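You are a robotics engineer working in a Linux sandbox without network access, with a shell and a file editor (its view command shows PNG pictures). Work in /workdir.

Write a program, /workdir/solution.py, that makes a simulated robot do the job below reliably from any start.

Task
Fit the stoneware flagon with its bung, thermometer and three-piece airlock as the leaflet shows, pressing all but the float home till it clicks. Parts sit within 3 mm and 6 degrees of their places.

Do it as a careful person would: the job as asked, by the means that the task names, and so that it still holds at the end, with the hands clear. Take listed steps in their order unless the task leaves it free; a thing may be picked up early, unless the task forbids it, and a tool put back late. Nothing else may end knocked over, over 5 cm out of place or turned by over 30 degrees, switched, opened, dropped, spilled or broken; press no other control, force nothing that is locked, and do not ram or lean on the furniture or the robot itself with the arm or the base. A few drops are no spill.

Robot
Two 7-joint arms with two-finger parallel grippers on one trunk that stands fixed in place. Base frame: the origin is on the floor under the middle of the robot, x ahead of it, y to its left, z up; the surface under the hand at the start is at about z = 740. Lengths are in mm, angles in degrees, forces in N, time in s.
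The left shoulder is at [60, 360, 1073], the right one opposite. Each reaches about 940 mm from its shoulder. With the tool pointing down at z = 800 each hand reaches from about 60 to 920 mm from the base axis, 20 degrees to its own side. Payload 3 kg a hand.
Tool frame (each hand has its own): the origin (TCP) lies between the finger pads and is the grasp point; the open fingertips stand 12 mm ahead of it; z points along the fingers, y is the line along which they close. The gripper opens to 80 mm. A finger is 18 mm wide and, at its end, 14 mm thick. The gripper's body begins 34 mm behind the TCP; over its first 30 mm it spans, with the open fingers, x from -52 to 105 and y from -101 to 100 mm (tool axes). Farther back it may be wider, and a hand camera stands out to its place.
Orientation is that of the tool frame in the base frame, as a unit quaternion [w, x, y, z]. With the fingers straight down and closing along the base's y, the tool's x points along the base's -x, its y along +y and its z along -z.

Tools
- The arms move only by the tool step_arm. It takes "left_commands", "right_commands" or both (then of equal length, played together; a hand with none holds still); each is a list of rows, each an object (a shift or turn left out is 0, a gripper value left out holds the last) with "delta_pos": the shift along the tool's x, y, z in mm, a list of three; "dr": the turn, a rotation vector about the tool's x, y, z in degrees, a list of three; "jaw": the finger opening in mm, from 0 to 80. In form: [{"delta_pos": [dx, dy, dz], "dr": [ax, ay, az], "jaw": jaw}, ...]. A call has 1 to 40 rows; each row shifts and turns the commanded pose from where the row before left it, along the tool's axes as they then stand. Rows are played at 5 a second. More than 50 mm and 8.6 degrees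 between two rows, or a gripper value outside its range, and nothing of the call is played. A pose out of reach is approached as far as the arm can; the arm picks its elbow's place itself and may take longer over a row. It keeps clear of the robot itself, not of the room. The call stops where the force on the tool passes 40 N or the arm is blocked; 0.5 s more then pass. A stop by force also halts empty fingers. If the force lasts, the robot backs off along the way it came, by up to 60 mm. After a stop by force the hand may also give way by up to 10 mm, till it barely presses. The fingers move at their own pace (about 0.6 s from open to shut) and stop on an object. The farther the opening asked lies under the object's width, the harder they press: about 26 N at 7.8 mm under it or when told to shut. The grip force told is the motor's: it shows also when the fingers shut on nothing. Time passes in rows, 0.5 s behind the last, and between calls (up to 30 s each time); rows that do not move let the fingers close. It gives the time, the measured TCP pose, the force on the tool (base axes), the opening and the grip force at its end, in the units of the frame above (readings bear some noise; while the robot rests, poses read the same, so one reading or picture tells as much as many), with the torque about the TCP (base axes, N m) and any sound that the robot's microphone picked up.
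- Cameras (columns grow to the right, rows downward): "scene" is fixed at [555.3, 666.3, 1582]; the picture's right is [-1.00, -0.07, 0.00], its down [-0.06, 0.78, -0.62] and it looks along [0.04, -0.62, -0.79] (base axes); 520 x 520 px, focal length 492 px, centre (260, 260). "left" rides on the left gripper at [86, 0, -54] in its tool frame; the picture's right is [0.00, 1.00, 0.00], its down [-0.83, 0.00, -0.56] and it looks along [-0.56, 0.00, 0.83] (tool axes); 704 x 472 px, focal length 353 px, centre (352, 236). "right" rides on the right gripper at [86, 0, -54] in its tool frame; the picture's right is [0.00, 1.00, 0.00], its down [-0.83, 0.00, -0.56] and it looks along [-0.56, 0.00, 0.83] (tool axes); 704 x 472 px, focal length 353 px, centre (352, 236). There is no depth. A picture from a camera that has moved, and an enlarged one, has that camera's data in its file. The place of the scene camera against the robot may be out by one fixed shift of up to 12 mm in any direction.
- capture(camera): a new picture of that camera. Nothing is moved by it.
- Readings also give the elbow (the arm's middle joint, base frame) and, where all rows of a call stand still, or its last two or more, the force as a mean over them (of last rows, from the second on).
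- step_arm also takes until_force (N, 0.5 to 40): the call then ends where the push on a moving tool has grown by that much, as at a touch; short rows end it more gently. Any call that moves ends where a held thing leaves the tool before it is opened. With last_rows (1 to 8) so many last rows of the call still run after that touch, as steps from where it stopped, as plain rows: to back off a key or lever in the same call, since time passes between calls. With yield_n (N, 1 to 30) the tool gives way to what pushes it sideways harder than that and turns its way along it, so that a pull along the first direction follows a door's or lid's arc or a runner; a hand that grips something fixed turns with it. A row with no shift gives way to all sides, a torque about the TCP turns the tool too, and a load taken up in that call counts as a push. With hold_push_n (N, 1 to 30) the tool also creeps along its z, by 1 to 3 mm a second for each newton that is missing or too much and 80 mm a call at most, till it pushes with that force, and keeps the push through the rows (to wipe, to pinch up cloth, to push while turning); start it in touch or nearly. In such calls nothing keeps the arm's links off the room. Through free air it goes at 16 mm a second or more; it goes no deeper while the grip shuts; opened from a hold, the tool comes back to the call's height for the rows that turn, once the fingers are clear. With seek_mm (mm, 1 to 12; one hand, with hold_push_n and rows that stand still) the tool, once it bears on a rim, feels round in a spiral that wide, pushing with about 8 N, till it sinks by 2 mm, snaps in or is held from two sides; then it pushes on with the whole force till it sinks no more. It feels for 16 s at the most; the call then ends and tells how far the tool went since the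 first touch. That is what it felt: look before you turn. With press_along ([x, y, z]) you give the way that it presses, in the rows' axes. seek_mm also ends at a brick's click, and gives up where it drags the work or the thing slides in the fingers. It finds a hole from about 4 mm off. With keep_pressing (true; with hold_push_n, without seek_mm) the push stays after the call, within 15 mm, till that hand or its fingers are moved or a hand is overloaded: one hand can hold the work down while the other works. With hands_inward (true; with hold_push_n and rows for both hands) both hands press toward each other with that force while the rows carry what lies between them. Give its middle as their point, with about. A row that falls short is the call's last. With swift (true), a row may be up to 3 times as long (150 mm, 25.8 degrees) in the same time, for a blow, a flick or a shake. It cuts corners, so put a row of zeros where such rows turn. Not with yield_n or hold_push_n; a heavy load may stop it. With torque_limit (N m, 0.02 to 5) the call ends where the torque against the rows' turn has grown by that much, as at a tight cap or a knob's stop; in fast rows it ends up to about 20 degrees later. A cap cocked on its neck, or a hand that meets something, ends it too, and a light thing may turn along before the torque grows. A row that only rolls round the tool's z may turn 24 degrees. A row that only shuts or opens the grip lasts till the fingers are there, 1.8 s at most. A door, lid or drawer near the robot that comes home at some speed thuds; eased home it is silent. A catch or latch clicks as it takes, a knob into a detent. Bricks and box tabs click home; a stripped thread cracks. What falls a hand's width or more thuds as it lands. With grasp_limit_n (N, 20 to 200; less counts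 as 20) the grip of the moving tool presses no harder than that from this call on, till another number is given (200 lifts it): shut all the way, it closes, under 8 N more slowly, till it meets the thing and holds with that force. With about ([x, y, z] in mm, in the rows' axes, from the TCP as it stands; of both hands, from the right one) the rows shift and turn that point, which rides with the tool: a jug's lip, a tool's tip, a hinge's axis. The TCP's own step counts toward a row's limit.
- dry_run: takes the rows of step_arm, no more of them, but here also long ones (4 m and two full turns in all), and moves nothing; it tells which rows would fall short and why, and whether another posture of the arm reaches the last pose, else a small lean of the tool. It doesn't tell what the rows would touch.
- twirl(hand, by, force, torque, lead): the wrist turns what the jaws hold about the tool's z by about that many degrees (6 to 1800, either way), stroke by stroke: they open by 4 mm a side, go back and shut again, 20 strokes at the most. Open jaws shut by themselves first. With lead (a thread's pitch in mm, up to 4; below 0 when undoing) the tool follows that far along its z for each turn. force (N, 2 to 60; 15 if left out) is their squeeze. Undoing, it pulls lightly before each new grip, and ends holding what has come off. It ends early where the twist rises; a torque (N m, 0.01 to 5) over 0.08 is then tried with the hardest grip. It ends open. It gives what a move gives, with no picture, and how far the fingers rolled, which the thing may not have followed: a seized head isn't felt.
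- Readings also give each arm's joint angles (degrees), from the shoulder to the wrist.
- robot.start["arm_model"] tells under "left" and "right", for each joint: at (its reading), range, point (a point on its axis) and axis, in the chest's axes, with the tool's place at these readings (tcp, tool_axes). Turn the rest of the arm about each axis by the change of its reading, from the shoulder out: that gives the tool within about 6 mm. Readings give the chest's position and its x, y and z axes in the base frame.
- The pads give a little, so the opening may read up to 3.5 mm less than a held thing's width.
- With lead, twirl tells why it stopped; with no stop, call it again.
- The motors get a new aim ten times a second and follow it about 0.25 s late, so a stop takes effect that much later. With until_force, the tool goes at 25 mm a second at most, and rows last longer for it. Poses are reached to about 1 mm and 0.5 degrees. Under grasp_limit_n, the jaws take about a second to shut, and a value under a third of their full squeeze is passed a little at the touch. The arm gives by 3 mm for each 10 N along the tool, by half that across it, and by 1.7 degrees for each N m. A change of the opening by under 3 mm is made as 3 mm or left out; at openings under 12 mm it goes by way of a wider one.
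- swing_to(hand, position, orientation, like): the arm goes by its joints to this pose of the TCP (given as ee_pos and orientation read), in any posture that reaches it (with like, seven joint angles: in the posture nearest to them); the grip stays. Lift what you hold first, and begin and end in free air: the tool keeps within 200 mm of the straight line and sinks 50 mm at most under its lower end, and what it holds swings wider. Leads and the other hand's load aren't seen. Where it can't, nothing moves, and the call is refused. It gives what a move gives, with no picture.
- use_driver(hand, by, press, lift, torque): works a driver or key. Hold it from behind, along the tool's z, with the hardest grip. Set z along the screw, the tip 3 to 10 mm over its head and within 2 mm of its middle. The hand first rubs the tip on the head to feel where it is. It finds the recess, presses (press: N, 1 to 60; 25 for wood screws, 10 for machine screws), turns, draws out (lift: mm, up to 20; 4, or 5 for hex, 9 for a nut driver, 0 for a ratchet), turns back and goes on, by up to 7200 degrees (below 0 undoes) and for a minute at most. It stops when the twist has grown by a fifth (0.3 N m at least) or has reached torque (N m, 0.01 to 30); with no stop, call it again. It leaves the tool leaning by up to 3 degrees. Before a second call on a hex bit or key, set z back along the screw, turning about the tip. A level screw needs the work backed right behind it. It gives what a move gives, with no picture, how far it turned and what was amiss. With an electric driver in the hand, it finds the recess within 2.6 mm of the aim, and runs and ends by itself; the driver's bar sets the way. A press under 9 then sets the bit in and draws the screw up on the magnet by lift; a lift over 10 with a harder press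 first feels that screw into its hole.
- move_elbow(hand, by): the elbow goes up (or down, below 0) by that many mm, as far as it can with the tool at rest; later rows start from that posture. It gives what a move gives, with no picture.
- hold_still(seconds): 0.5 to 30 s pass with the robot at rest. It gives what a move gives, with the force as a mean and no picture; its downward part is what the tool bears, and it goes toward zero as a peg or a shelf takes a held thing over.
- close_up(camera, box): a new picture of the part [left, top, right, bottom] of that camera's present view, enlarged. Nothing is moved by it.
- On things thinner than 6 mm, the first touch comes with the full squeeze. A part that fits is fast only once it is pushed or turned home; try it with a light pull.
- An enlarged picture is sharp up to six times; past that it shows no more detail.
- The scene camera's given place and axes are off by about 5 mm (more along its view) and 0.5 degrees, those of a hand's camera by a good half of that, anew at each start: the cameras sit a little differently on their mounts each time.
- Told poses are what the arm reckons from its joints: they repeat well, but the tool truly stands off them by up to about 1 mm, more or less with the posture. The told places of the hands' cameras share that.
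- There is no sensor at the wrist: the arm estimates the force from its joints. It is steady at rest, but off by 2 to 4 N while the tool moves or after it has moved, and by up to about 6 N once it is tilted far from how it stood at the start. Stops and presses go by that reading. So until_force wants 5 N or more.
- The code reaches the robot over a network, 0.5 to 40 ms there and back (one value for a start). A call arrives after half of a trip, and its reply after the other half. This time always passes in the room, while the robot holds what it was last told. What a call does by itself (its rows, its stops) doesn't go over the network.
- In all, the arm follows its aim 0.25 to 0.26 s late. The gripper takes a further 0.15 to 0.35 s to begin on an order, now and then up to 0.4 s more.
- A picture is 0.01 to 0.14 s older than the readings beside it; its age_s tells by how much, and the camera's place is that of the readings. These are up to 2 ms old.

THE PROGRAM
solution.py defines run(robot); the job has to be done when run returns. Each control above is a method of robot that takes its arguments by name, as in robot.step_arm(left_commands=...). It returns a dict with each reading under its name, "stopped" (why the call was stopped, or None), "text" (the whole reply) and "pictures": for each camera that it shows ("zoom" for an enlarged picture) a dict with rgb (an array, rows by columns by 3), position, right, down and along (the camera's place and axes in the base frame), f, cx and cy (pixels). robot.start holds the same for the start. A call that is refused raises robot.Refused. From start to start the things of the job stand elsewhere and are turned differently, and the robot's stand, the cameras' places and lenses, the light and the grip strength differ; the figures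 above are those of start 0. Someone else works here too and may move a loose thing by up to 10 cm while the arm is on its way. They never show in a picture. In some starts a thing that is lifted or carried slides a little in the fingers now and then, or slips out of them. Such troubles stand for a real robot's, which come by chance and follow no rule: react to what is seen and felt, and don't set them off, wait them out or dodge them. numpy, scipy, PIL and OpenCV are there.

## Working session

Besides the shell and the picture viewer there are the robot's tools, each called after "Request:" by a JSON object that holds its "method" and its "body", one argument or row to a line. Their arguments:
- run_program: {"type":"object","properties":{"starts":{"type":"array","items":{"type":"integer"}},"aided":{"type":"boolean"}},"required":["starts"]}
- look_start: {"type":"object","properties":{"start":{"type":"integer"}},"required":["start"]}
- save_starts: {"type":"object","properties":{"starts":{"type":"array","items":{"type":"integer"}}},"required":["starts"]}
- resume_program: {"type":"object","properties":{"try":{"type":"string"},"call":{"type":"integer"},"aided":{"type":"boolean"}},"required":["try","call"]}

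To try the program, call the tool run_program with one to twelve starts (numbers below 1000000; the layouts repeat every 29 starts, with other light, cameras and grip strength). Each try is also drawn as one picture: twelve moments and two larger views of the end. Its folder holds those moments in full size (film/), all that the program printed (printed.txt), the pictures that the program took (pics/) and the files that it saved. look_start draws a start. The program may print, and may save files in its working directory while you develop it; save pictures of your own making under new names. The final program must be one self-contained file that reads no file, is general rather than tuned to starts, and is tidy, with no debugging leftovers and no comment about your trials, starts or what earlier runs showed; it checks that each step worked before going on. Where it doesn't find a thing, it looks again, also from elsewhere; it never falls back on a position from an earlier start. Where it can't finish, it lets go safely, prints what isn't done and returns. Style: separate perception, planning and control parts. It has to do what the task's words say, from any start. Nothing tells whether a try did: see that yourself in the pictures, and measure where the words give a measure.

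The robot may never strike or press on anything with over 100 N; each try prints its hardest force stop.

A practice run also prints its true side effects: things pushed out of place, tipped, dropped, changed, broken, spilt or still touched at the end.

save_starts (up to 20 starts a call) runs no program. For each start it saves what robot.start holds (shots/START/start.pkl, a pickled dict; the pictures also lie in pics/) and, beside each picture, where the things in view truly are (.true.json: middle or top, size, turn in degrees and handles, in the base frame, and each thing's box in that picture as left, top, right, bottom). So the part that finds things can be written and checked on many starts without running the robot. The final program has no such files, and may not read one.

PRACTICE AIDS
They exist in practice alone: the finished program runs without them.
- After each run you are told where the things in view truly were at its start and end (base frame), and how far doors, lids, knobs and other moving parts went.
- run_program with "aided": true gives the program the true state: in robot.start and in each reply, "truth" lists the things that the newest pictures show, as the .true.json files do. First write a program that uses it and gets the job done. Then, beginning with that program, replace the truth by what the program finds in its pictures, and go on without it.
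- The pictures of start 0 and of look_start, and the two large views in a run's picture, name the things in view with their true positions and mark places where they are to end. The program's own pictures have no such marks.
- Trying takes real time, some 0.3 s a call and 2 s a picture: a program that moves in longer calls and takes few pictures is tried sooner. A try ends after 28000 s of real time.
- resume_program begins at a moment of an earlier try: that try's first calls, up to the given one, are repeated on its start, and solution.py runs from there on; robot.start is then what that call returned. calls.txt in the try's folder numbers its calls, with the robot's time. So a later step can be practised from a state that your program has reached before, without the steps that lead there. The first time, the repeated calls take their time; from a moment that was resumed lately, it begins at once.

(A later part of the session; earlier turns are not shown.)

View /workdir/v/m.png

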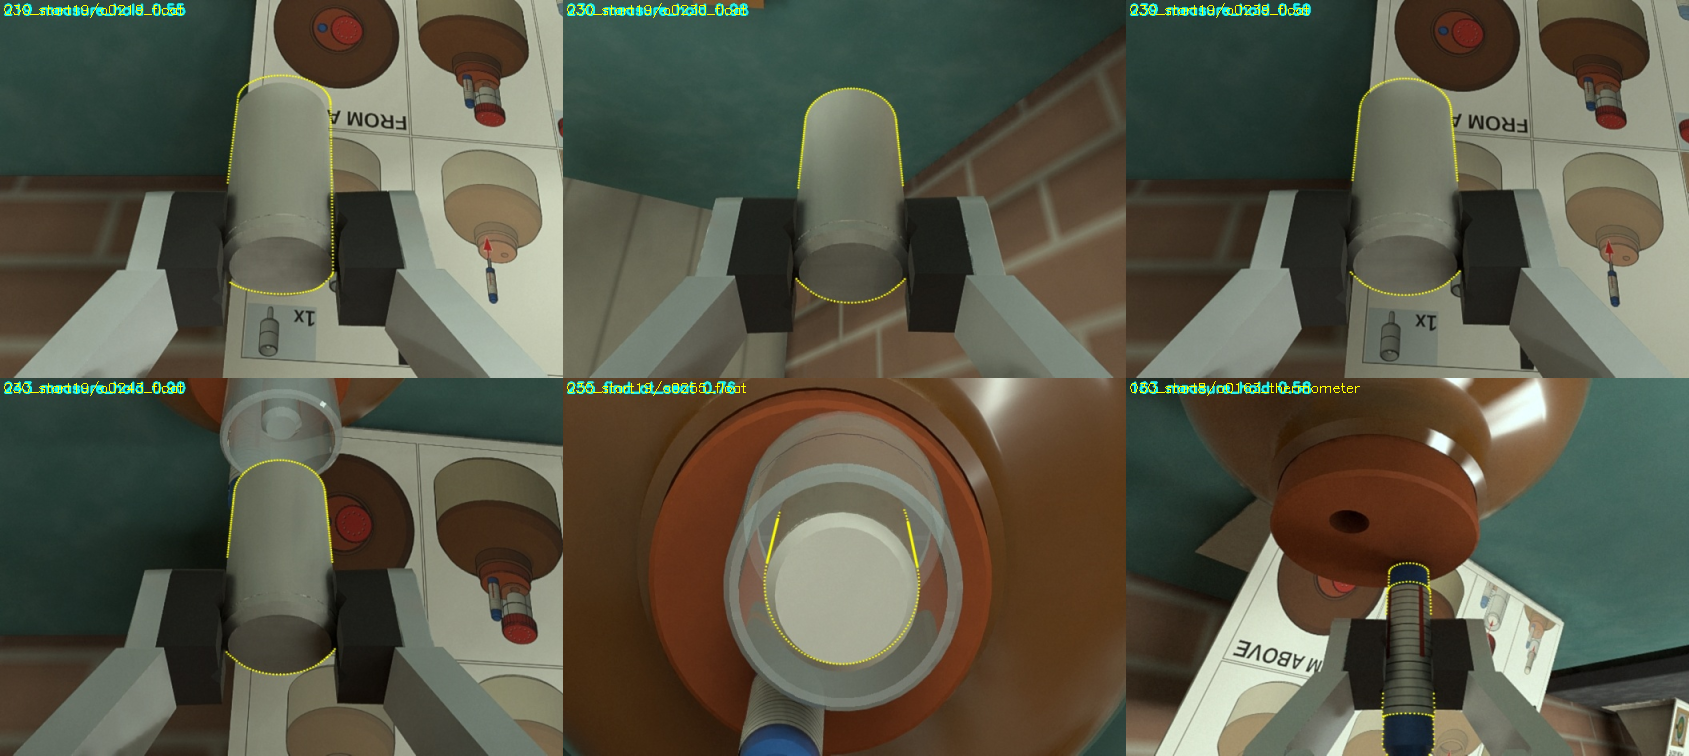

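```bash
cd /workdir; ls; wc -l src/*; cat src/10_head.py src/20_shapes.py src/25_link.py
```

```text
__pycache__
dev.py
ed.py
ex1.py
ex2.py
ex3.py
ex4.py
ex5.py
ex6.py
ex7.py
ex8.py
ex9.py
lg.sh
lib0.py
mk.sh
mont.py
pics
runs
script_flip.py
shots
sm.py
solution.py
src
src_bak1
src_bak2
st.sh
start0
t1.py
t10.py
t11.py
t12.py
t13.py
t14.py
t15.py
t16.py
t17.py
t18.py
t19.py
t2.py
t20.py
t21.py
t22.py
t23.py
t24.py
t25.py
t26.py
t27.py
t28.py
t29.py
t3.py
t30.py
t31.py
t32.py
t33.py
t34.py
t35.py
t36.py
t37.py
t38.py
t39.py
t4.py
t5.py
t6.py
t7.py
t8.py
t9.py
v
    79 src/10_head.py
   303 src/20_shapes.py
    40 src/25_link.py
   268 src/30_vision.py
   254 src/40_scene.py
   155 src/45_eyes.py
   455 src/50_plan.py
   403 src/60_control.py
   129 src/90_dev.py
  2086 total
"""Fit a stoneware flagon with its bung, thermometer and three-piece airlock.

The file has four parts: the shapes of the things, perception (finding those shapes in the
hand cameras' pictures), planning (reach, clearance and the choice of grasps) and control.
Lengths are in mm, angles in degrees, forces in N.  A pose is a 4 x 4 matrix; a part's own z
runs along its axis, from the end that goes in first.
"""
import copy
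import itertools
from collections import Counter, namedtuple
from dataclasses import dataclass

import cv2
import numpy as np
from scipy.spatial.transform import Rotation

X, Y, Z = np.eye(3)
TABLE_Z = 740.0
PAD_Z = 3.0         # the middle of the finger pads, along the tool's z
HANDS = ("left", "right")


def unit(v):
    v = np.asarray(v, float)
    return v / np.maximum(np.linalg.norm(v, axis=-1, keepdims=True), 1e-9)


def make_pose(position=(0, 0, 0), rotation=np.eye(3)):
    pose = np.eye(4)
    pose[:3, :3], pose[:3, 3] = rotation, position
    return pose


def turn(axis, degrees):
    return Rotation.from_rotvec(np.asarray(axis, float) * degrees, degrees=True).as_matrix()


def turn_between(first, second):
    """Rotation vector, in the base frame, that takes one pose's axes to the other's."""
    return Rotation.from_matrix(second[:3, :3] @ first[:3, :3].T).as_rotvec(degrees=True)


def axes_along(z, x_hint=None):
    """Right-handed axes with this z, and x as near to the hint as can be."""
    z = unit(z)
    if x_hint is None:
        x_hint = X if abs(z[0]) < 0.9 else Y
    x = unit(x_hint - z * (z @ x_hint))
    return np.stack([x, np.cross(z, x), z], axis=1)


def heading(degrees):
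    return turn(Z, degrees)[:, 0]


def bearing(vector):
    return float(np.degrees(np.arctan2(vector[1], vector[0])))


def angle(a, b):
    return float(np.degrees(np.arccos(np.clip(unit(a) @ unit(b), -1, 1))))


def carry(pose, points):
    return np.asarray(points, float) @ pose[:3, :3].T + pose[:3, 3]


def into(pose, points):
    return (np.asarray(points, float) - pose[:3, 3]) @ pose[:3, :3]


def shifted(pose, shift):
    return make_pose(pose[:3, 3] + shift, pose[:3, :3])


def inverse(pose):
    return np.linalg.inv(pose)


# ======================================================================================
# Shapes
# ======================================================================================

# Colour ranges: log brightness, log red/green and log blue/green, with the table as reference.
COLOURS = {
    "table": ((3.3, 5.3), (-0.47, -0.25), (-0.19, -0.04)),
    "white": ((4.0, 6.5), (-0.17, 0.10), (-0.24, 0.04)),
    "clear": ((4.0, 6.5), (-0.20, 0.16), (-0.24, 0.04)),
    "cream": ((3.9, 5.8), (-0.14, 0.10), (-0.40, -0.18)),
    "glaze": ((3.0, 5.3), (0.16, 0.50), (-0.80, -0.25)),
    "wood": ((3.2, 5.3), (0.18, 0.46), (-0.75, -0.42)),
    "rubber": ((2.8, 5.2), (0.50, 0.92), (-0.80, -0.42)),
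    "red": ((2.3, 4.9), (0.30, 1.60), (-0.40, -0.05)),
    "vent": ((2.6, 4.8), (-0.20, 0.62), (-0.30, 0.10)),
    "blue": ((3.0, 5.4), (-0.90, -0.25), (0.14, 0.75)),
    "pad": ((2.6, 4.45), (-0.12, 0.16), (-0.22, 0.02)),
    "ink": ((2.0, 4.7), (-0.60, 0.10), (-0.05, 0.70)),
    "steel": ((2.0, 6.5), (-0.60, 0.90), (-0.80, 0.40)),
}
COLOUR_NAMES = list(COLOURS)
COLOUR_RANGES = np.array([COLOURS[name] for name in COLOUR_NAMES], np.float32)

# Points on visible edges, the edge's way there, the side that is not of the colour, and the colour.
Edges = namedtuple("Edges", "points tangents outward colours")


def edge_run(points, tangents, outward, colour):
    points = np.asarray(points, float).reshape(-1, 3)
    return Edges(points, np.broadcast_to(tangents, points.shape), np.broadcast_to(outward, points.shape),
                 np.full(len(points), COLOUR_NAMES.index(colour)))


def straight_run(start, end, outward, colour, spacing):
    start, end = np.asarray(start, float), np.asarray(end, float)
    count = max(1, round(np.linalg.norm(end - start) / spacing))
    along = (np.arange(count)[:, None] + 0.5) / count
    return edge_run(start + along * (end - start), unit(end - start), outward, colour)


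def joined(runs):
    return Edges(*(np.concatenate(column) for column in zip(*runs)))


def picked(edges, keep):
    return Edges(*(column[keep] for column in edges))


def placed(edges, pose):
    return Edges(carry(pose, edges.points), edges.tangents @ pose[:3, :3].T, edges.outward @ pose[:3, :3].T,
                 edges.colours)


def circle(radius, spacing):
    """Radial and tangential unit vectors all round a circle."""
    count = max(12, round(2 * np.pi * radius / spacing))
    phi = 2 * np.pi * np.arange(count) / count
    radial = np.stack([np.cos(phi), np.sin(phi), 0 * phi], axis=1)
    return radial, np.cross(Z, radial)


class Solid:
    spin_period = 0.0   # the least turn about its z that leaves its look unchanged; 0 if that is not searched for

    def members(self, pose):
        return [(self, pose)]

    def openings(self, eye, spacing):
        return []

    def blocks_view(self, points, margin):
        return self.contains(points, margin)


class Lathe(Solid):
    """A solid of revolution.

    profile: (radius, height, colour of the stretch that starts there), from bottom to top.
    holes: (x, y, z, radius) of round openings in the end faces; the tiny ones are vents, which look grey.
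    inside: (radius, height) of rings that are seen through the opening; the first is the edge of its floor.
    """

    def __init__(self, profile, holes=(), inside=(), spin_period=0.0):
        self.outline = np.array([corner[:2] for corner in profile], float)
        self.colours = [corner[2] for corner in profile[:-1]]
        self.holes, self.inside, self.spin_period = holes, inside, spin_period
        self.ways = unit(np.diff(self.outline, axis=0))
        self.normals = np.stack([self.ways[:, 1], -self.ways[:, 0]], axis=1)
        self.radius, self.length = self.outline.max(axis=0)
        self.centre = Z * self.length / 2
        self.size = float(np.hypot(self.radius, self.length / 2))

    def hull(self):
        """Points all round the corners of the profile."""
        return np.array([radius * heading(phi) + height * Z for radius, height in self.outline
                         for phi in range(0, 360, 30)])

    def radius_at(self, heights):
        rising = self.outline[:, 1] + 1e-6 * np.arange(len(self.outline))
        return np.interp(heights, rising, self.outline[:, 0], left=-1.0, right=-1.0)

    def contains(self, points, margin=0.0):
        height = points[..., 2]
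        within = (height > -margin) & (height < self.length + margin)
        radius = self.radius_at(np.clip(height, 0.01, self.length - 0.01))
        return within & (np.hypot(points[..., 0], points[..., 1]) < radius + margin)

    def blocks_view(self, points, margin):
        bore, floor = self.inside[0] if self.inside else (0, 0)
        hollow = (np.hypot(points[..., 0], points[..., 1]) < bore - margin) & (points[..., 2] > floor + margin)
        return self.contains(points, margin) & ~hollow

    def distance(self, points):
        """Distance of the points from the surface, below zero inside."""
        flat = np.stack([np.hypot(points[..., 0], points[..., 1]), points[..., 2]], axis=-1)[..., None, :]
        start, span = self.outline[:-1], np.diff(self.outline, axis=0)
        along = np.clip(((flat - start) * span).sum(-1) / (span ** 2).sum(-1), 0, 1)
        gap = np.linalg.norm(flat - start - along[..., None] * span, axis=-1).min(-1)
        return np.where(self.contains(points), -gap, gap)

    def edges(self, eye, spacing):
        return joined(self._flanks(eye, spacing) + self._rims(eye, spacing))

    def openings(self, eye, spacing):
        """The centre and the edges of each opening that faces the eye."""
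        found = []
        for *centre, radius in self.holes:
            if radius * unit(eye - centre)[2] * np.sign(centre[2] - self.centre[2]) < 0.3 * spacing:
                continue
            radial, tangent = circle(radius, min(spacing, radius / 4))
            outward, colour = (radial, "vent") if radius < 1 else (-radial, self.colours[-1])
            runs = [edge_run(centre + radius * radial, tangent, outward, colour)]
            for ring_radius, height in self.inside:
                radial, tangent = circle(ring_radius, spacing)
                points = ring_radius * radial + height * Z
                at_mouth = points + (eye - points) * (centre[2] - height) / (eye[2] - height)
                seen = np.linalg.norm(at_mouth - centre, axis=1) < radius - 0.5
                runs.append(edge_run(points[seen], tangent[seen], radial[seen], self.colours[-1]))
            found.append((np.array(centre), joined(runs)))
        return found

    def _flanks(self, eye, spacing):
        """The lines along which the view grazes each conical stretch."""
        runs, reach, bearing = [], np.hypot(eye[0], eye[1]), np.arctan2(eye[1], eye[0])
        for (r0, z0), (r1, z1), (nr, nz), colour in zip(self.outline, self.outline[1:], self.normals, self.colours):
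            if abs(nr) * reach <= abs(r0 * nr + (z0 - eye[2]) * nz) or np.hypot(r1 - r0, z1 - z0) < spacing / 2:
                continue
            offset = np.arccos((r0 * nr + (z0 - eye[2]) * nz) / (nr * reach))
            for phi in (bearing - offset, bearing + offset):
                radial = np.array([np.cos(phi), np.sin(phi), 0.0])
                runs.append(straight_run(r0 * radial + z0 * Z, r1 * radial + z1 * Z, nr * radial + nz * Z,
                                         colour, spacing))
        return runs

    def _rims(self, eye, spacing):
        """The arcs where two stretches meet at the outline or change colour."""
        runs = []
        for k in range(1, len(self.outline) - 1):
            radius, height = self.outline[k]
            radial, tangent = circle(radius, spacing)
            points = radius * radial + height * Z
            below, above = (n[0] * radial + n[1] * Z for n in self.normals[k - 1:k + 1])
            faces = [((eye - points) * normal).sum(1) > 0 for normal in (below, above)]
            if self.ways[k - 1, 0] * self.ways[k, 1] > self.ways[k - 1, 1] * self.ways[k, 0]:
                for keep, colour in ((faces[0] & ~faces[1], self.colours[k - 1]),
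                                     (faces[1] & ~faces[0], self.colours[k])):
                    runs.append(edge_run(points[keep], tangent[keep], unit(below + above)[keep], colour))
            if self.colours[k - 1] != self.colours[k]:
                keep = faces[0] & faces[1]
                upward = self.ways[k, 0] * radial[keep] + self.ways[k, 1] * Z
                marked_below = COLOUR_NAMES.index(self.colours[k - 1]) > COLOUR_NAMES.index(self.colours[k])
                runs.append(edge_run(points[keep], tangent[keep], upward if marked_below else -upward,
                                     self.colours[k - 1] if marked_below else self.colours[k]))
        return runs


class Prism(Solid):
    """A convex polygon in y and z (corners anticlockwise), drawn out to both sides along x."""

    def __init__(self, corners, half_width, colour, seen_face=None):
        self.corners, self.half_width = np.array(corners, float), half_width
        self.colour, self.seen_face = colour, seen_face
        ways = unit(np.roll(self.corners, -1, axis=0) - self.corners)
        self.normals = np.vstack([np.stack([0 * ways[:, 0], ways[:, 1], -ways[:, 0]], axis=1), X, -X])
        self.levels = np.append((self.normals[:-2, 1:] * self.corners).sum(1), [half_width, half_width])
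        self.centre = np.append(0.0, self.corners.mean(axis=0))
        self.size = float(np.hypot(half_width, np.linalg.norm(self.corners - self.centre[1:], axis=1).max()))

    def hull(self):
        return np.array([[x, *corner] for corner in self.corners for x in (-self.half_width, self.half_width)])

    def contains(self, points, margin=0.0):
        return (points @ self.normals.T - self.levels).max(-1) < margin

    def distance(self, points):
        heights = points @ self.normals.T - self.levels
        across, along = heights[..., :-2].max(-1), heights[..., -2:].max(-1)
        return np.where((across > 0) & (along > 0), np.hypot(across, along), np.maximum(across, along))

    def edges(self, eye, spacing):
        count, runs = len(self.corners), []
        facing = self.normals @ eye > self.levels
        if self.seen_face is not None:
            facing &= np.arange(count + 2) == self.seen_face
        for k, corner in enumerate(self.corners):
            following = self.corners[(k + 1) % count]
            ridges = [((k - 1) % count, k, [-self.half_width, *corner], [self.half_width, *corner]),
                      (k, count, [self.half_width, *corner], [self.half_width, *following]),
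                      (k, count + 1, [-self.half_width, *corner], [-self.half_width, *following])]
            for one, other, start, end in ridges:
                if facing[one] != facing[other]:
                    shown = one if facing[one] else other
                    outward = np.cross(np.subtract(end, start), self.normals[shown])
                    outward *= np.sign(outward @ self.normals[one + other - shown])
                    runs.append(straight_run(start, end, unit(outward), self.colour, spacing))
        return joined(runs or [edge_run([], X, X, self.colour)])


class Stack(Solid):
    """Solids that move as one, each given with its pose in the stack's frame."""

    spin_period = 360.0

    def __init__(self, solids):
        self.solids = solids
        self.centre = Z * self.hull()[:, 2].mean()
        self.size = max(shape.size for shape, _ in solids)

    def members(self, pose):
        return [(shape, pose @ offset) for shape, offset in self.solids]

    def hull(self):
        return np.vstack([carry(offset, shape.hull()) for shape, offset in self.solids])


BIG_HOLE, SMALL_HOLE = -12.0, 17.0      # along the bung's x
SHAPES = {
    "flagon": Lathe([(0, 0, "cream"), (70, 0, "cream"), (74, 4, "cream"), (74, 66, "glaze"), (73.3, 74, "glaze"),
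                     (66, 87, "glaze"), (50, 96, "glaze"), (32, 102, "glaze"), (32, 118, "glaze"), (0, 118, None)],
                    holes=[(0, 0, 117.8, 25.8)]),
    "bung": Lathe([(0, 0, "rubber"), (20.8, 0, "rubber"), (23.8, 5, "rubber"), (23.8, 16, "rubber"),
                   (28.5, 16, "rubber"), (28.5, 28.8, "rubber"), (27.3, 30, "rubber"), (0, 30, None)],
                  holes=[(x, 0, z, radius) for x, radius in ((BIG_HOLE, 5.1), (SMALL_HOLE, 2.7)) for z in (0, 30)],
                  spin_period=360.0),
    "thermometer": Lathe([(0, 0, "steel"), (0.6, 0, "steel"), (2.1, 4, "steel"), (2.1, 66, "blue"), (6, 66, "blue"),
                          (6, 72, "white"), (6.35, 72.5, "white"), (6.35, 104.5, "white"), (6, 105, "blue"),
                          (6, 111, "blue"), (4.5, 113, "blue"), (0, 113, None)]),
    "cup": Lathe([(0, 0, "clear"), (3.4, 0, "clear"), (4.8, 5, "clear"), (4.8, 28, "clear"), (14, 28, "clear"),
                  (16, 30, "clear"), (16, 53.1, "ink"), (16, 53.9, "clear"), (16, 77.7, "clear"), (0, 77.7, None)],
                 holes=[(0, 0, 77.7, 14.1)], inside=[(14, 30), (16, 32), (5.5, 70.5), (4, 73)]),
    "float": Lathe([(0, 0, "white"), (10.5, 0, "white"), (10.5, 36.5, "white"), (9, 38, "white"), (0, 38, None)]),
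    "cap": Lathe([(0, 0, "red"), (18.9, 0, "red"), (19, 12, "red"), (17.7, 13, "red"), (0, 13, None)],
                 holes=[(*10.9 * heading(30 * k)[:2], 13, 0.9) for k in range(12)], spin_period=30.0),
    "block": Prism([(-30, 0), (30, 0), (30, 36), (-30, 36)], 65.0, "wood"),
    "leaflet": Prism([(-96, 0), (96, 0), (45, 265)], 210.0, "white", seen_face=2),
}
BORES = {"float": 7.5, "cap": 15.9}     # radii of the open lower ends
BARREL_MIDDLES = {"float": 19.0, "cap": 6.5, "cup": 52.8}   # these parts look much the same turned end for end
PARTS = ("bung", "thermometer", "cup", "float", "cap")
FINGER = (Prism([(0, -5.5), (14.3, -5.5), (14.3, 11), (0, 11)], 8.75, "pad"),
          Prism([(8, -34), (27, -34), (16, -5.5), (8, -5.5)], 10.0, "white"))


@dataclass(frozen=True)
class Looks:
    """How a thing is searched for."""
    mark: tuple         # a point of it ...
    colour: str         # ... that shows this colour from all sides
    rests: tuple        # the leans of its axis at which it can rest on the table
    grain: float        # step of the search
    good: float = 0.55  # share of its edges that a true fit finds


LOOKS = {
    "leaflet": Looks((0, -70, 50), "white", (0,), 12.0, 0.3),
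    "flagon": Looks((0, 0, 85), "glaze", (0,), 7.0, 0.3),
    "block": Looks((0, 0, 18), "wood", (0,), 5.0),
    "bung": Looks((0, 0, 20), "rubber", (0, 180, 68, 90), 3.5),
    "cap": Looks((0, 0, 7), "red", (0, 180, 90), 3.0, 0.42),
    "thermometer": Looks((0, 0, 109), "blue", (0, 87), 2.0, 0.5),
    "cup": Looks((0, 0, 42), "clear", (90, 180), 3.0),
    "float": Looks((0, 0, 19), "white", (0, 90, 180), 2.5),
}


@dataclass(frozen=True)
class Fitting:
    """Where a part belongs and how it is handled."""
    host: str           # the thing that takes it
    seat: tuple         # its origin in the host's frame when it is home
    depth: float        # how far it goes in
    finger_stop: float  # the fingertips stay above this height on it
    clicks: bool = True
    snug: bool = False  # it has next to no lead-in, so its seat is felt for


FITTINGS = {
    "bung": Fitting("flagon", (0, 0, 102), 16, 18.5),
    "thermometer": Fitting("bung", (SMALL_HOLE, 0, -36), 66, 80),
    "cup": Fitting("bung", (BIG_HOLE, 0, 2), 28, 47),
    "float": Fitting("cup", (0, 0, 37), 41, 26, clicks=False),
    "cap": Fitting("cup", (0, 0, 68.5), 9.2, 1.5, snug=True),
}


class Setback(Exception):
    """A step did not work out; the job takes stock and tries again."""


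class Link:
    """The robot and its latest readings."""

    def __init__(self, robot):
        self.robot, self.reading = robot, dict(robot.start)
        self.clicks = 0

    def call(self, control, **arguments):
        try:
            reply = getattr(self.robot, control)(**arguments)
        except self.robot.Refused as refusal:
            raise Setback(f"{control} was refused: {refusal}") from refusal
        self.reading.update(reply)
        self.clicks += any(line.startswith("heard") and "snap" in line for line in reply["text"].splitlines())
        return reply

    def tool(self, hand):
        return make_pose(self.reading[f"{hand}_ee_pos"],
                         Rotation.from_quat(np.roll(self.reading[f"{hand}_orientation"], -1)).as_matrix())

    def opening(self, hand):
        return self.reading[f"{hand}_grip_width"]

    def force(self, hand):
        return np.array(self.reading[f"{hand}_contact_force"])

    def joints(self, hand):
        return self.reading[f"{hand}_joint angles"]

    def shoulder(self, hand):
        chest = make_pose(self.reading["chest position"], np.transpose(self.reading["chest axes"]))
        return carry(chest, self.reading["arm_model"][hand]["point"][0])
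```

```bash
cd /workdir; cat src/60_control.py
```

```text
# ======================================================================================
# Control
# ======================================================================================

MAX_PUSH = 34.0
LEAD_IN = 3.0   # a tip that is this deep has found its hole
CATCH = 7.0     # the catch is met no earlier than this above the seat
TRIES = 16
UP = np.eye(5)[2]
OTHER = {"left": "right", "right": "left"}
PARKING = {hand: np.array([380, SIDE[hand] * 470, 1100, 0, 0], float) for hand in HANDS}
VIEWPOINTS = [(hand, np.array([x, SIDE[hand] * y, 1100, SIDE[hand] * yaw, tilt], float))
              for x, y, yaw, tilt in ((430, 220, 0, 0), (640, 330, -70, 10), (420, 200, 0, 35),
                                      (700, 100, -20, 10), (620, 420, 40, 15), (740, 250, -150, 15))
              for hand in HANDS]
EASY_POSTURE = [-19, -40, 0, 150, 0, 70, -19]   # joint angles at the parking station
# Where the tip feels for a hole that it missed: along the camera's view, and across it.
FEELS = ((0, 0), (0, 0), (1.6, 0), (-1.6, 0), (0, 1.6), (0, -1.6), (3.2, 0), (-3.2, 0))


class Arms:
    """Moves the hands, and notices when a move is stopped or a part is lost."""

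    def __init__(self, link, scene, planner):
        self.link, self.scene, self.planner = link, scene, planner

    def play(self, hand, rows, **limits):
        """Play rows; gives why they were stopped, if they were."""
        stopped = None
        while rows and not stopped:
            stopped = self.link.call("step_arm", **{f"{hand}_commands": rows[:40]}, **limits)["stopped"]
            rows = rows[40:]
        if hand in self.scene.grips:
            name = self.scene.grips[hand][0]
            if self.link.opening(hand) < 2.0:
                del self.scene.grips[hand]
                raise Setback(f"the {name} slipped out of the fingers")
        return stopped

    def set_jaws(self, hand, opening):
        self.play(hand, [{"jaw": float(np.clip(opening, 0, 80))}, {}, {}])

    def move(self, hand, goal, **limits):
        """Go straight to a station, easing in and out; gives why the move was stopped, if it was."""
        start = self.planner.station(hand)
        way, swing = np.linalg.norm((goal - start)[:3]), np.linalg.norm((goal - start)[3:])
        if way < 2.5 and swing < 1:
            return None
        share = np.linspace(0, 1, 2 + int(max(way / (22 if hand in self.scene.grips else 30), swing / 5.2)))[1:]
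        poses = [station_pose(start + (goal - start) * part) for part in share ** 2 * (3 - 2 * share)]
        return self.play(hand, rows_through(self.link.tool(hand), [station_pose(start)] + poses), **limits)

    def go(self, hand, goal):
        """Go to a station by a way that is clear of the things."""
        route = self.planner.route(hand, self.planner.station(hand), goal, self.scene.grips.get(hand))
        if route is None:
            raise Setback("there is no free way")
        for station in route:
            stopped = self.move(hand, station, **({"until_force": 12} if station is goal else {}))
            if stopped or np.abs(self.planner.station(hand) - station).max() > 10:
                raise Setback(f"the {hand} hand did not arrive ({stopped})")

    def shift(self, hand, shift, step=5.0, **limits):
        """Move by a short way in the base frame, without turning."""
        count = 1 + int(np.linalg.norm(shift) / step)
        row = {"delta_pos": (np.asarray(shift) @ self.link.tool(hand)[:3, :3] / count).tolist()}
        return self.play(hand, [row] * count, **limits)

    def bring(self, hand, in_tool, point, **limits):
        """Shift a point of the tool frame to a point of the base frame."""
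        return self.shift(hand, point - carry(self.link.tool(hand), in_tool), **limits)

    def set_upright(self, hand, hold, point):
        """Stand the held part upright, with its tip at the point."""
        tool = self.link.tool(hand)
        axis = (tool @ hold)[:3, 2]
        swing = unit(np.cross(axis, Z)) * angle(axis, Z)
        tip = carry(tool, hold[:3, 3])
        poses = [nudged(tool, tip, change) for change in
                 between(np.zeros(6), np.append(point - tip, swing), 2 + int(angle(axis, Z) / 3))]
        self.play(hand, rows_through(tool, poses))

    def feel_in(self, hand):
        """Bear down lightly and feel round till the held part sinks onto its seat."""
        self.play(hand, [{}] * 3, hold_push_n=8, seek_mm=4, press_along=(-self.link.tool(hand)[2, :3]).tolist())

    def press(self, hand, most):
        """Push down in small steps, by so much at most, till it clicks or is hard; ease off and give the force."""
        start, pushed, hardest = self.link.tool(hand)[2, 3], 0.0, 0.0
        while not self.link.clicks and hardest < MAX_PUSH and start - self.link.tool(hand)[2, 3] < most and pushed < 45:
            self.shift(hand, -1.2 * Z)
            pushed, hardest = pushed + 1.2, max(hardest, self.link.force(hand)[2])
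        self.shift(hand, Z * (pushed - (start - self.link.tool(hand)[2, 3]) + 1.5), step=3.0)
        return hardest

    def raise_elbow(self, hand):
        """Take the posture that the planner reckons with."""
        for _ in range(4):
            before = self.link.reading[f"{hand}_elbow"][2]
            if self.link.call("move_elbow", hand=hand, by=150)[f"{hand}_elbow"][2] < before + 6:
                break

    def park(self, hand):
        if np.abs(self.planner.station(hand) - PARKING[hand]).max() < 10:
            return
        try:
            self.go(hand, PARKING[hand])
        except Setback:
            if self.link.tool(hand)[2, 3] < self.scene.top() + 70:
                raise
            self.link.call("swing_to", hand=hand, position=PARKING[hand][:3].tolist(), orientation=[0, 0, 1, 0],
                           like=EASY_POSTURE)
        if abs(self.link.joints(hand)[2]) > 18:
            self.raise_elbow(hand)


class Job:
    """The steps of the leaflet, each checked before the next."""

    def __init__(self, robot):
        self.link, self.scene = Link(robot), Scene()
        self.eyes, self.planner = Eyes(self.link, self.scene), Planner(self.link, self.scene)
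        self.arms = Arms(self.link, self.scene, self.planner)
        self.calibrated = set()
        self.viewed = Counter()     # how often the present step has used each viewpoint
        self.misses = Counter()     # how often each part would not go into its seat

    # -- finding

    def calibrate(self, hand):
        views = {}
        for opening in (20, 80):
            self.arms.set_jaws(hand, opening)
            views.update(self.eyes.finger_views(hand))
        if self.eyes.calibrate(hand, views):
            self.calibrated.add(hand)

    def survey(self, names):
        """Look from one viewpoint after another, the fresh ones first, till these things are found."""
        for index in sorted(range(len(VIEWPOINTS)), key=self.viewed.__getitem__):
            if len(self.calibrated) == 2 and all(name in self.scene.poses for name in names):
                return
            hand, station = VIEWPOINTS[index]
            self.viewed[index] += 1
            self.arms.park(OTHER[hand])
            if hand not in self.scene.grips and self.planner.in_reach(hand, [(station, None)]):
                self.arms.go(hand, station)
                if hand not in self.calibrated:
                    self.calibrate(hand)
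                self.eyes.take_stock(hand)
        if not all(name in self.scene.poses for name in names):
            raise Setback("not found: " + ", ".join(name for name in names if name not in self.scene.poses))

    def visit(self, option):
        """Bring a hand to the station from which it looks at its work, with the other one out of the way."""
        self.arms.park(OTHER[option.hand])
        self.arms.go(option.hand, option.look)
        if abs(self.link.joints(option.hand)[0]) > 110:     # the shoulder has wound itself up
            self.arms.park(option.hand)
            self.arms.go(option.hand, option.look)
        self.arms.raise_elbow(option.hand)

    def track(self, hand, name):
        """Measure a thing closely from here; gives how far it is from where it was believed to be."""
        before = self.scene.poses[name]
        if not self.eyes.track(hand, name):
            raise Setback(f"the {name} is not where it was")
        after = self.scene.poses[name]
        return np.linalg.norm(after[:3, 3] - before[:3, 3]) + angle(after[:3, 2], before[:3, 2])

    # -- picking up and putting down

    def sweep(self, name):
        """Push a part slowly over the table, to where there is room to take it."""
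        option = self.planner.sweep(name)
        if option is None:
            self.scene.forget(name)
            raise Setback(f"the {name} is out of reach")
        self.planner.tried.append(option)
        self.visit(option)
        if self.track(option.hand, name) > 8:
            raise Setback(f"the {name} has moved")
        self.arms.set_jaws(option.hand, 0)
        self.arms.go(option.hand, option.station)
        self.arms.shift(option.hand, option.push[:3], step=2.0, until_force=8)
        self.scene.poses.pop(name)
        self.arms.shift(option.hand, 60 * Z, step=15.0)

    def pick_up(self, name, pick):
        hand = pick.hand
        self.planner.tried.append(pick)
        self.visit(pick)
        self.arms.set_jaws(hand, GRIP_WIDTHS[name] + 20)
        if self.track(hand, name) > 15:
            raise Setback(f"the {name} has moved")
        station = self.planner.grasp(name, *pick.station[3:], pick.short)
        if self.planner.gaps(hand, [station], hand_balls([self.link.opening(hand)])).min() < 0:
            raise Setback(f"something is in the way of the {name}")
        self.arms.go(hand, station + 3 * UP)
        if not self.eyes.confirm(hand, name, leeway=0.15):
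            self.scene.forget(name)
            raise Setback(f"the {name} is not between the fingers")
        station = self.planner.grasp(name, *station[3:], pick.short)
        if np.abs(station - self.planner.station(hand)).max() > 9:
            raise Setback(f"the fingers did not get round the {name}")
        self.arms.bring(hand, np.zeros(3), station[:3], until_force=8)
        self.scene.handled.add(name)
        self.arms.set_jaws(hand, 0)
        hold = inverse(self.link.tool(hand)) @ self.scene.poses.pop(name)
        if self.link.opening(hand) < 0.7 * GRIP_WIDTHS[name]:
            raise Setback(f"the fingers missed the {name}")
        self.scene.grips[hand] = name, centred(hold)
        self.link.clicks = 0
        self.arms.shift(hand, Z * (45 if name == "thermometer" else 30), step=12.0)
        self.check_hold(hand)

    def check_hold(self, hand):
        if not self.eyes.measure_hold(hand):
            raise Setback(f"the {self.scene.grips[hand][0]} can't be made out in the fingers")
        return self.scene.grips[hand][1]

    def let_go(self, hand):
        name = self.scene.grips.pop(hand)[0]
        self.arms.set_jaws(hand, GRIP_WIDTHS[name] + 10)

    def set_down(self, hand):
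        name, place = self.scene.grips[hand][0], self.planner.set_down_held(hand)
        if place is None:
            raise Setback(f"there is no room to put the {name} down")
        self.arms.park(OTHER[hand])
        self.arms.go(hand, place.station + 25 * UP)
        self.arms.bring(hand, np.zeros(3), place.station[:3] - 2 * Z, step=3.0, until_force=6)
        self.let_go(hand)
        self.arms.shift(hand, 120 * Z, step=15.0)
        self.arms.set_jaws(hand, 80)
        self.eyes.take_stock(hand)

    # -- fitting

    def sunk(self, hand):
        """How far the tip of the held part is below the entrance of its seat."""
        name, hold = self.scene.grips[hand]
        return self.scene.entrance(name)[2] - carry(self.link.tool(hand), hold[:3, 3])[2]

    def check_upright(self, hand):
        name, hold = self.scene.grips[hand]
        if angle((self.link.tool(hand) @ hold)[:3, 2], Z) > 15:
            raise Setback(f"the {name} has swung in the fingers")

    def enter(self, hand, name, short):
        """Lead the held part into its seat till it is so far short of home or meets the catch; False if it won't."""
        depth = FITTINGS[name].depth - short
        for along, across in FEELS[:2] if FITTINGS[name].snug else FEELS:
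            tip = self.check_hold(hand)[:3, 3]
            self.check_upright(hand)
            closing = self.link.tool(hand)[:3, 1]
            entrance = self.scene.entrance(name) + along * np.cross(closing, Z) + across * closing
            self.arms.set_upright(hand, self.scene.grips[hand][1], entrance + 12 * Z)
            for height in (7, 2.5):
                self.arms.bring(hand, tip, entrance + height * Z)
            self.arms.bring(hand, tip, entrance - depth * Z, step=2.5, until_force=6)
            if self.sunk(hand) < LEAD_IN and FITTINGS[name].snug:
                self.arms.feel_in(hand)
            elif LEAD_IN < self.sunk(hand) < depth - CATCH:
                self.arms.bring(hand, tip, entrance - depth * Z, step=2.5, until_force=12)
            if self.sunk(hand) > max(LEAD_IN, depth - CATCH):
                if FITTINGS[name].clicks:
                    self.eyes.measure_hold(hand)
                    self.check_upright(hand)
                if self.sunk(hand) > max(LEAD_IN, depth - CATCH) - 2:
                    return True
            self.arms.shift(hand, Z * (self.sunk(hand) + 12))
        return False

    def insert(self, hand):
        """Fit the part that the hand holds, and press it home as far as the grip allows."""
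        name = self.scene.grips[hand][0]
        for _ in range(4):
            self.survey(["flagon"])
            place = self.planner.place_held(hand)
            if place is None:
                return self.set_down(hand)
            self.visit(place)
            moved, hold = self.track(hand, "flagon"), self.check_hold(hand)
            if moved < 8 and np.abs(hold - place.hold)[:3, 3].max() + abs(upright_tilt(hold) - place.station[4]) < 5:
                break
        self.planner.tried.append(place)
        self.arms.go(hand, station_at(self.scene.entrance(name) + 20 * Z, hold[:3, 3], place.station[3],
                                      upright_tilt(hold)))
        seen = -35 < place.station[4] < STEEP and self.eyes.confirm(hand, "flagon")
        if not seen and self.scene.is_gone(self.eyes.wide(hand), "flagon"):
            self.scene.forget("flagon")
            raise Setback("the flagon has moved")
        if not self.enter(hand, name, place.short):
            self.misses[name] += 1
            if self.misses[name] % 2 == 0:      # the fault may lie with the grip, so it is taken afresh
                self.set_down(hand)
            raise Setback(f"the {name} does not go in")
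        if FITTINGS[name].clicks and place.short == 0:
            if self.arms.press(hand, FITTINGS[name].depth - self.sunk(hand) + 5) < 7 and not self.link.clicks:
                self.scene.forget("flagon")
                raise Setback(f"there is no seat under the {name}")
        self.let_go(hand)
        self.inspect(name, place)

    def tamp(self, name):
        """Press a part that stands in its seat home with the fingertips."""
        opening = 18 if name == "cup" else 0
        place = self.planner.tamp(name, opening)
        if place is None:
            raise Setback(f"the top of the {name} is out of reach")
        hand, tip, seat = place.hand, place.hold[:3, 3], self.scene.seat(name)[:3, 3]
        self.visit(place)
        if self.track(hand, "flagon") > 8:
            raise Setback("the flagon has moved")
        self.arms.set_jaws(hand, opening)
        self.arms.go(hand, station_at(seat + Z * (self.scene.off_seat(name)[1] + 12), tip, *place.station[3:]))
        self.arms.bring(hand, tip, seat, step=2.5, until_force=6)
        self.arms.press(hand, carry(self.link.tool(hand), tip)[2] - seat[2] + 4)
        self.inspect(name, place)

    def inspect(self, name, place):
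        """Step back from a part that has been fitted, and look at it."""
        self.scene.place(name, self.scene.seat(name))
        self.scene.forget(name)
        self.arms.shift(place.hand, 40 * Z, step=10.0)
        self.visit(place)
        self.arms.set_jaws(place.hand, 80)
        if not self.eyes.find_at_seat(place.hand, name):
            raise Setback(f"the {name} is not in its seat")
        self.accept(name)

    def accept(self, name):
        """A part counts as home if it has clicked and is seen to stand true."""
        beside, above, lean = self.scene.off_seat(name)
        if beside < 8 and abs(above) < 4 and lean < 6 and (self.link.clicks or not FITTINGS[name].clicks):
            self.scene.fitted.append(name)
            self.scene.turn_holes(self.scene.poses["bung"][:3, 0])
        return name in self.scene.fitted

    def attempt(self, name):
        """One try at a step of the leaflet, from whatever state the last one left."""
        if not self.scene.holder(name):
            self.survey(["flagon", name])
            if self.accept(name):
                return None
            self.rest_hands()
            beside, above, lean = self.scene.off_seat(name)
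            if FITTINGS[name].clicks and beside < 6 and above > -5 and lean < 12:
                return self.tamp(name)
            if name == "bung":
                self.scene.turn_holes(self.planner.hole_line_for_cup())
            pick = self.planner.pick(name)
            if pick is None:
                return self.sweep(name)
            self.pick_up(name, pick)
        return self.insert(self.scene.holder(name))

    def rest_hands(self):
        for hand in HANDS:
            self.arms.park(hand)
            if self.link.opening(hand) < 75:
                self.arms.set_jaws(hand, 80)

    def fit(self, name):
        self.planner.tried.clear()
        self.viewed.clear()
        self.link.clicks = 0
        for _ in range(TRIES):
            try:
                self.attempt(name)
            except Setback as setback:
                print(f"{name}: {setback}")
            if name in self.scene.fitted:
                return True
        return False

    def finish(self):
        """Put down whatever is held, and take both hands away."""
        for hand in HANDS:
            try:
                if hand in self.scene.grips:
                    self.set_down(hand)
                self.arms.park(hand)
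            except Setback as setback:
                print(setback)

    def run(self):
        for hand in HANDS:
            self.arms.move(hand, PARKING[hand])
        try:
            self.survey(list(LOOKS))
        except Setback as setback:
            print(setback)
        done = list(itertools.takewhile(self.fit, PARTS))
        self.finish()
        print("All parts are fitted." if len(done) == len(PARTS) else "Not fitted: " + ", ".join(PARTS[len(done):]))


def run(robot):
    Job(robot).run()
```

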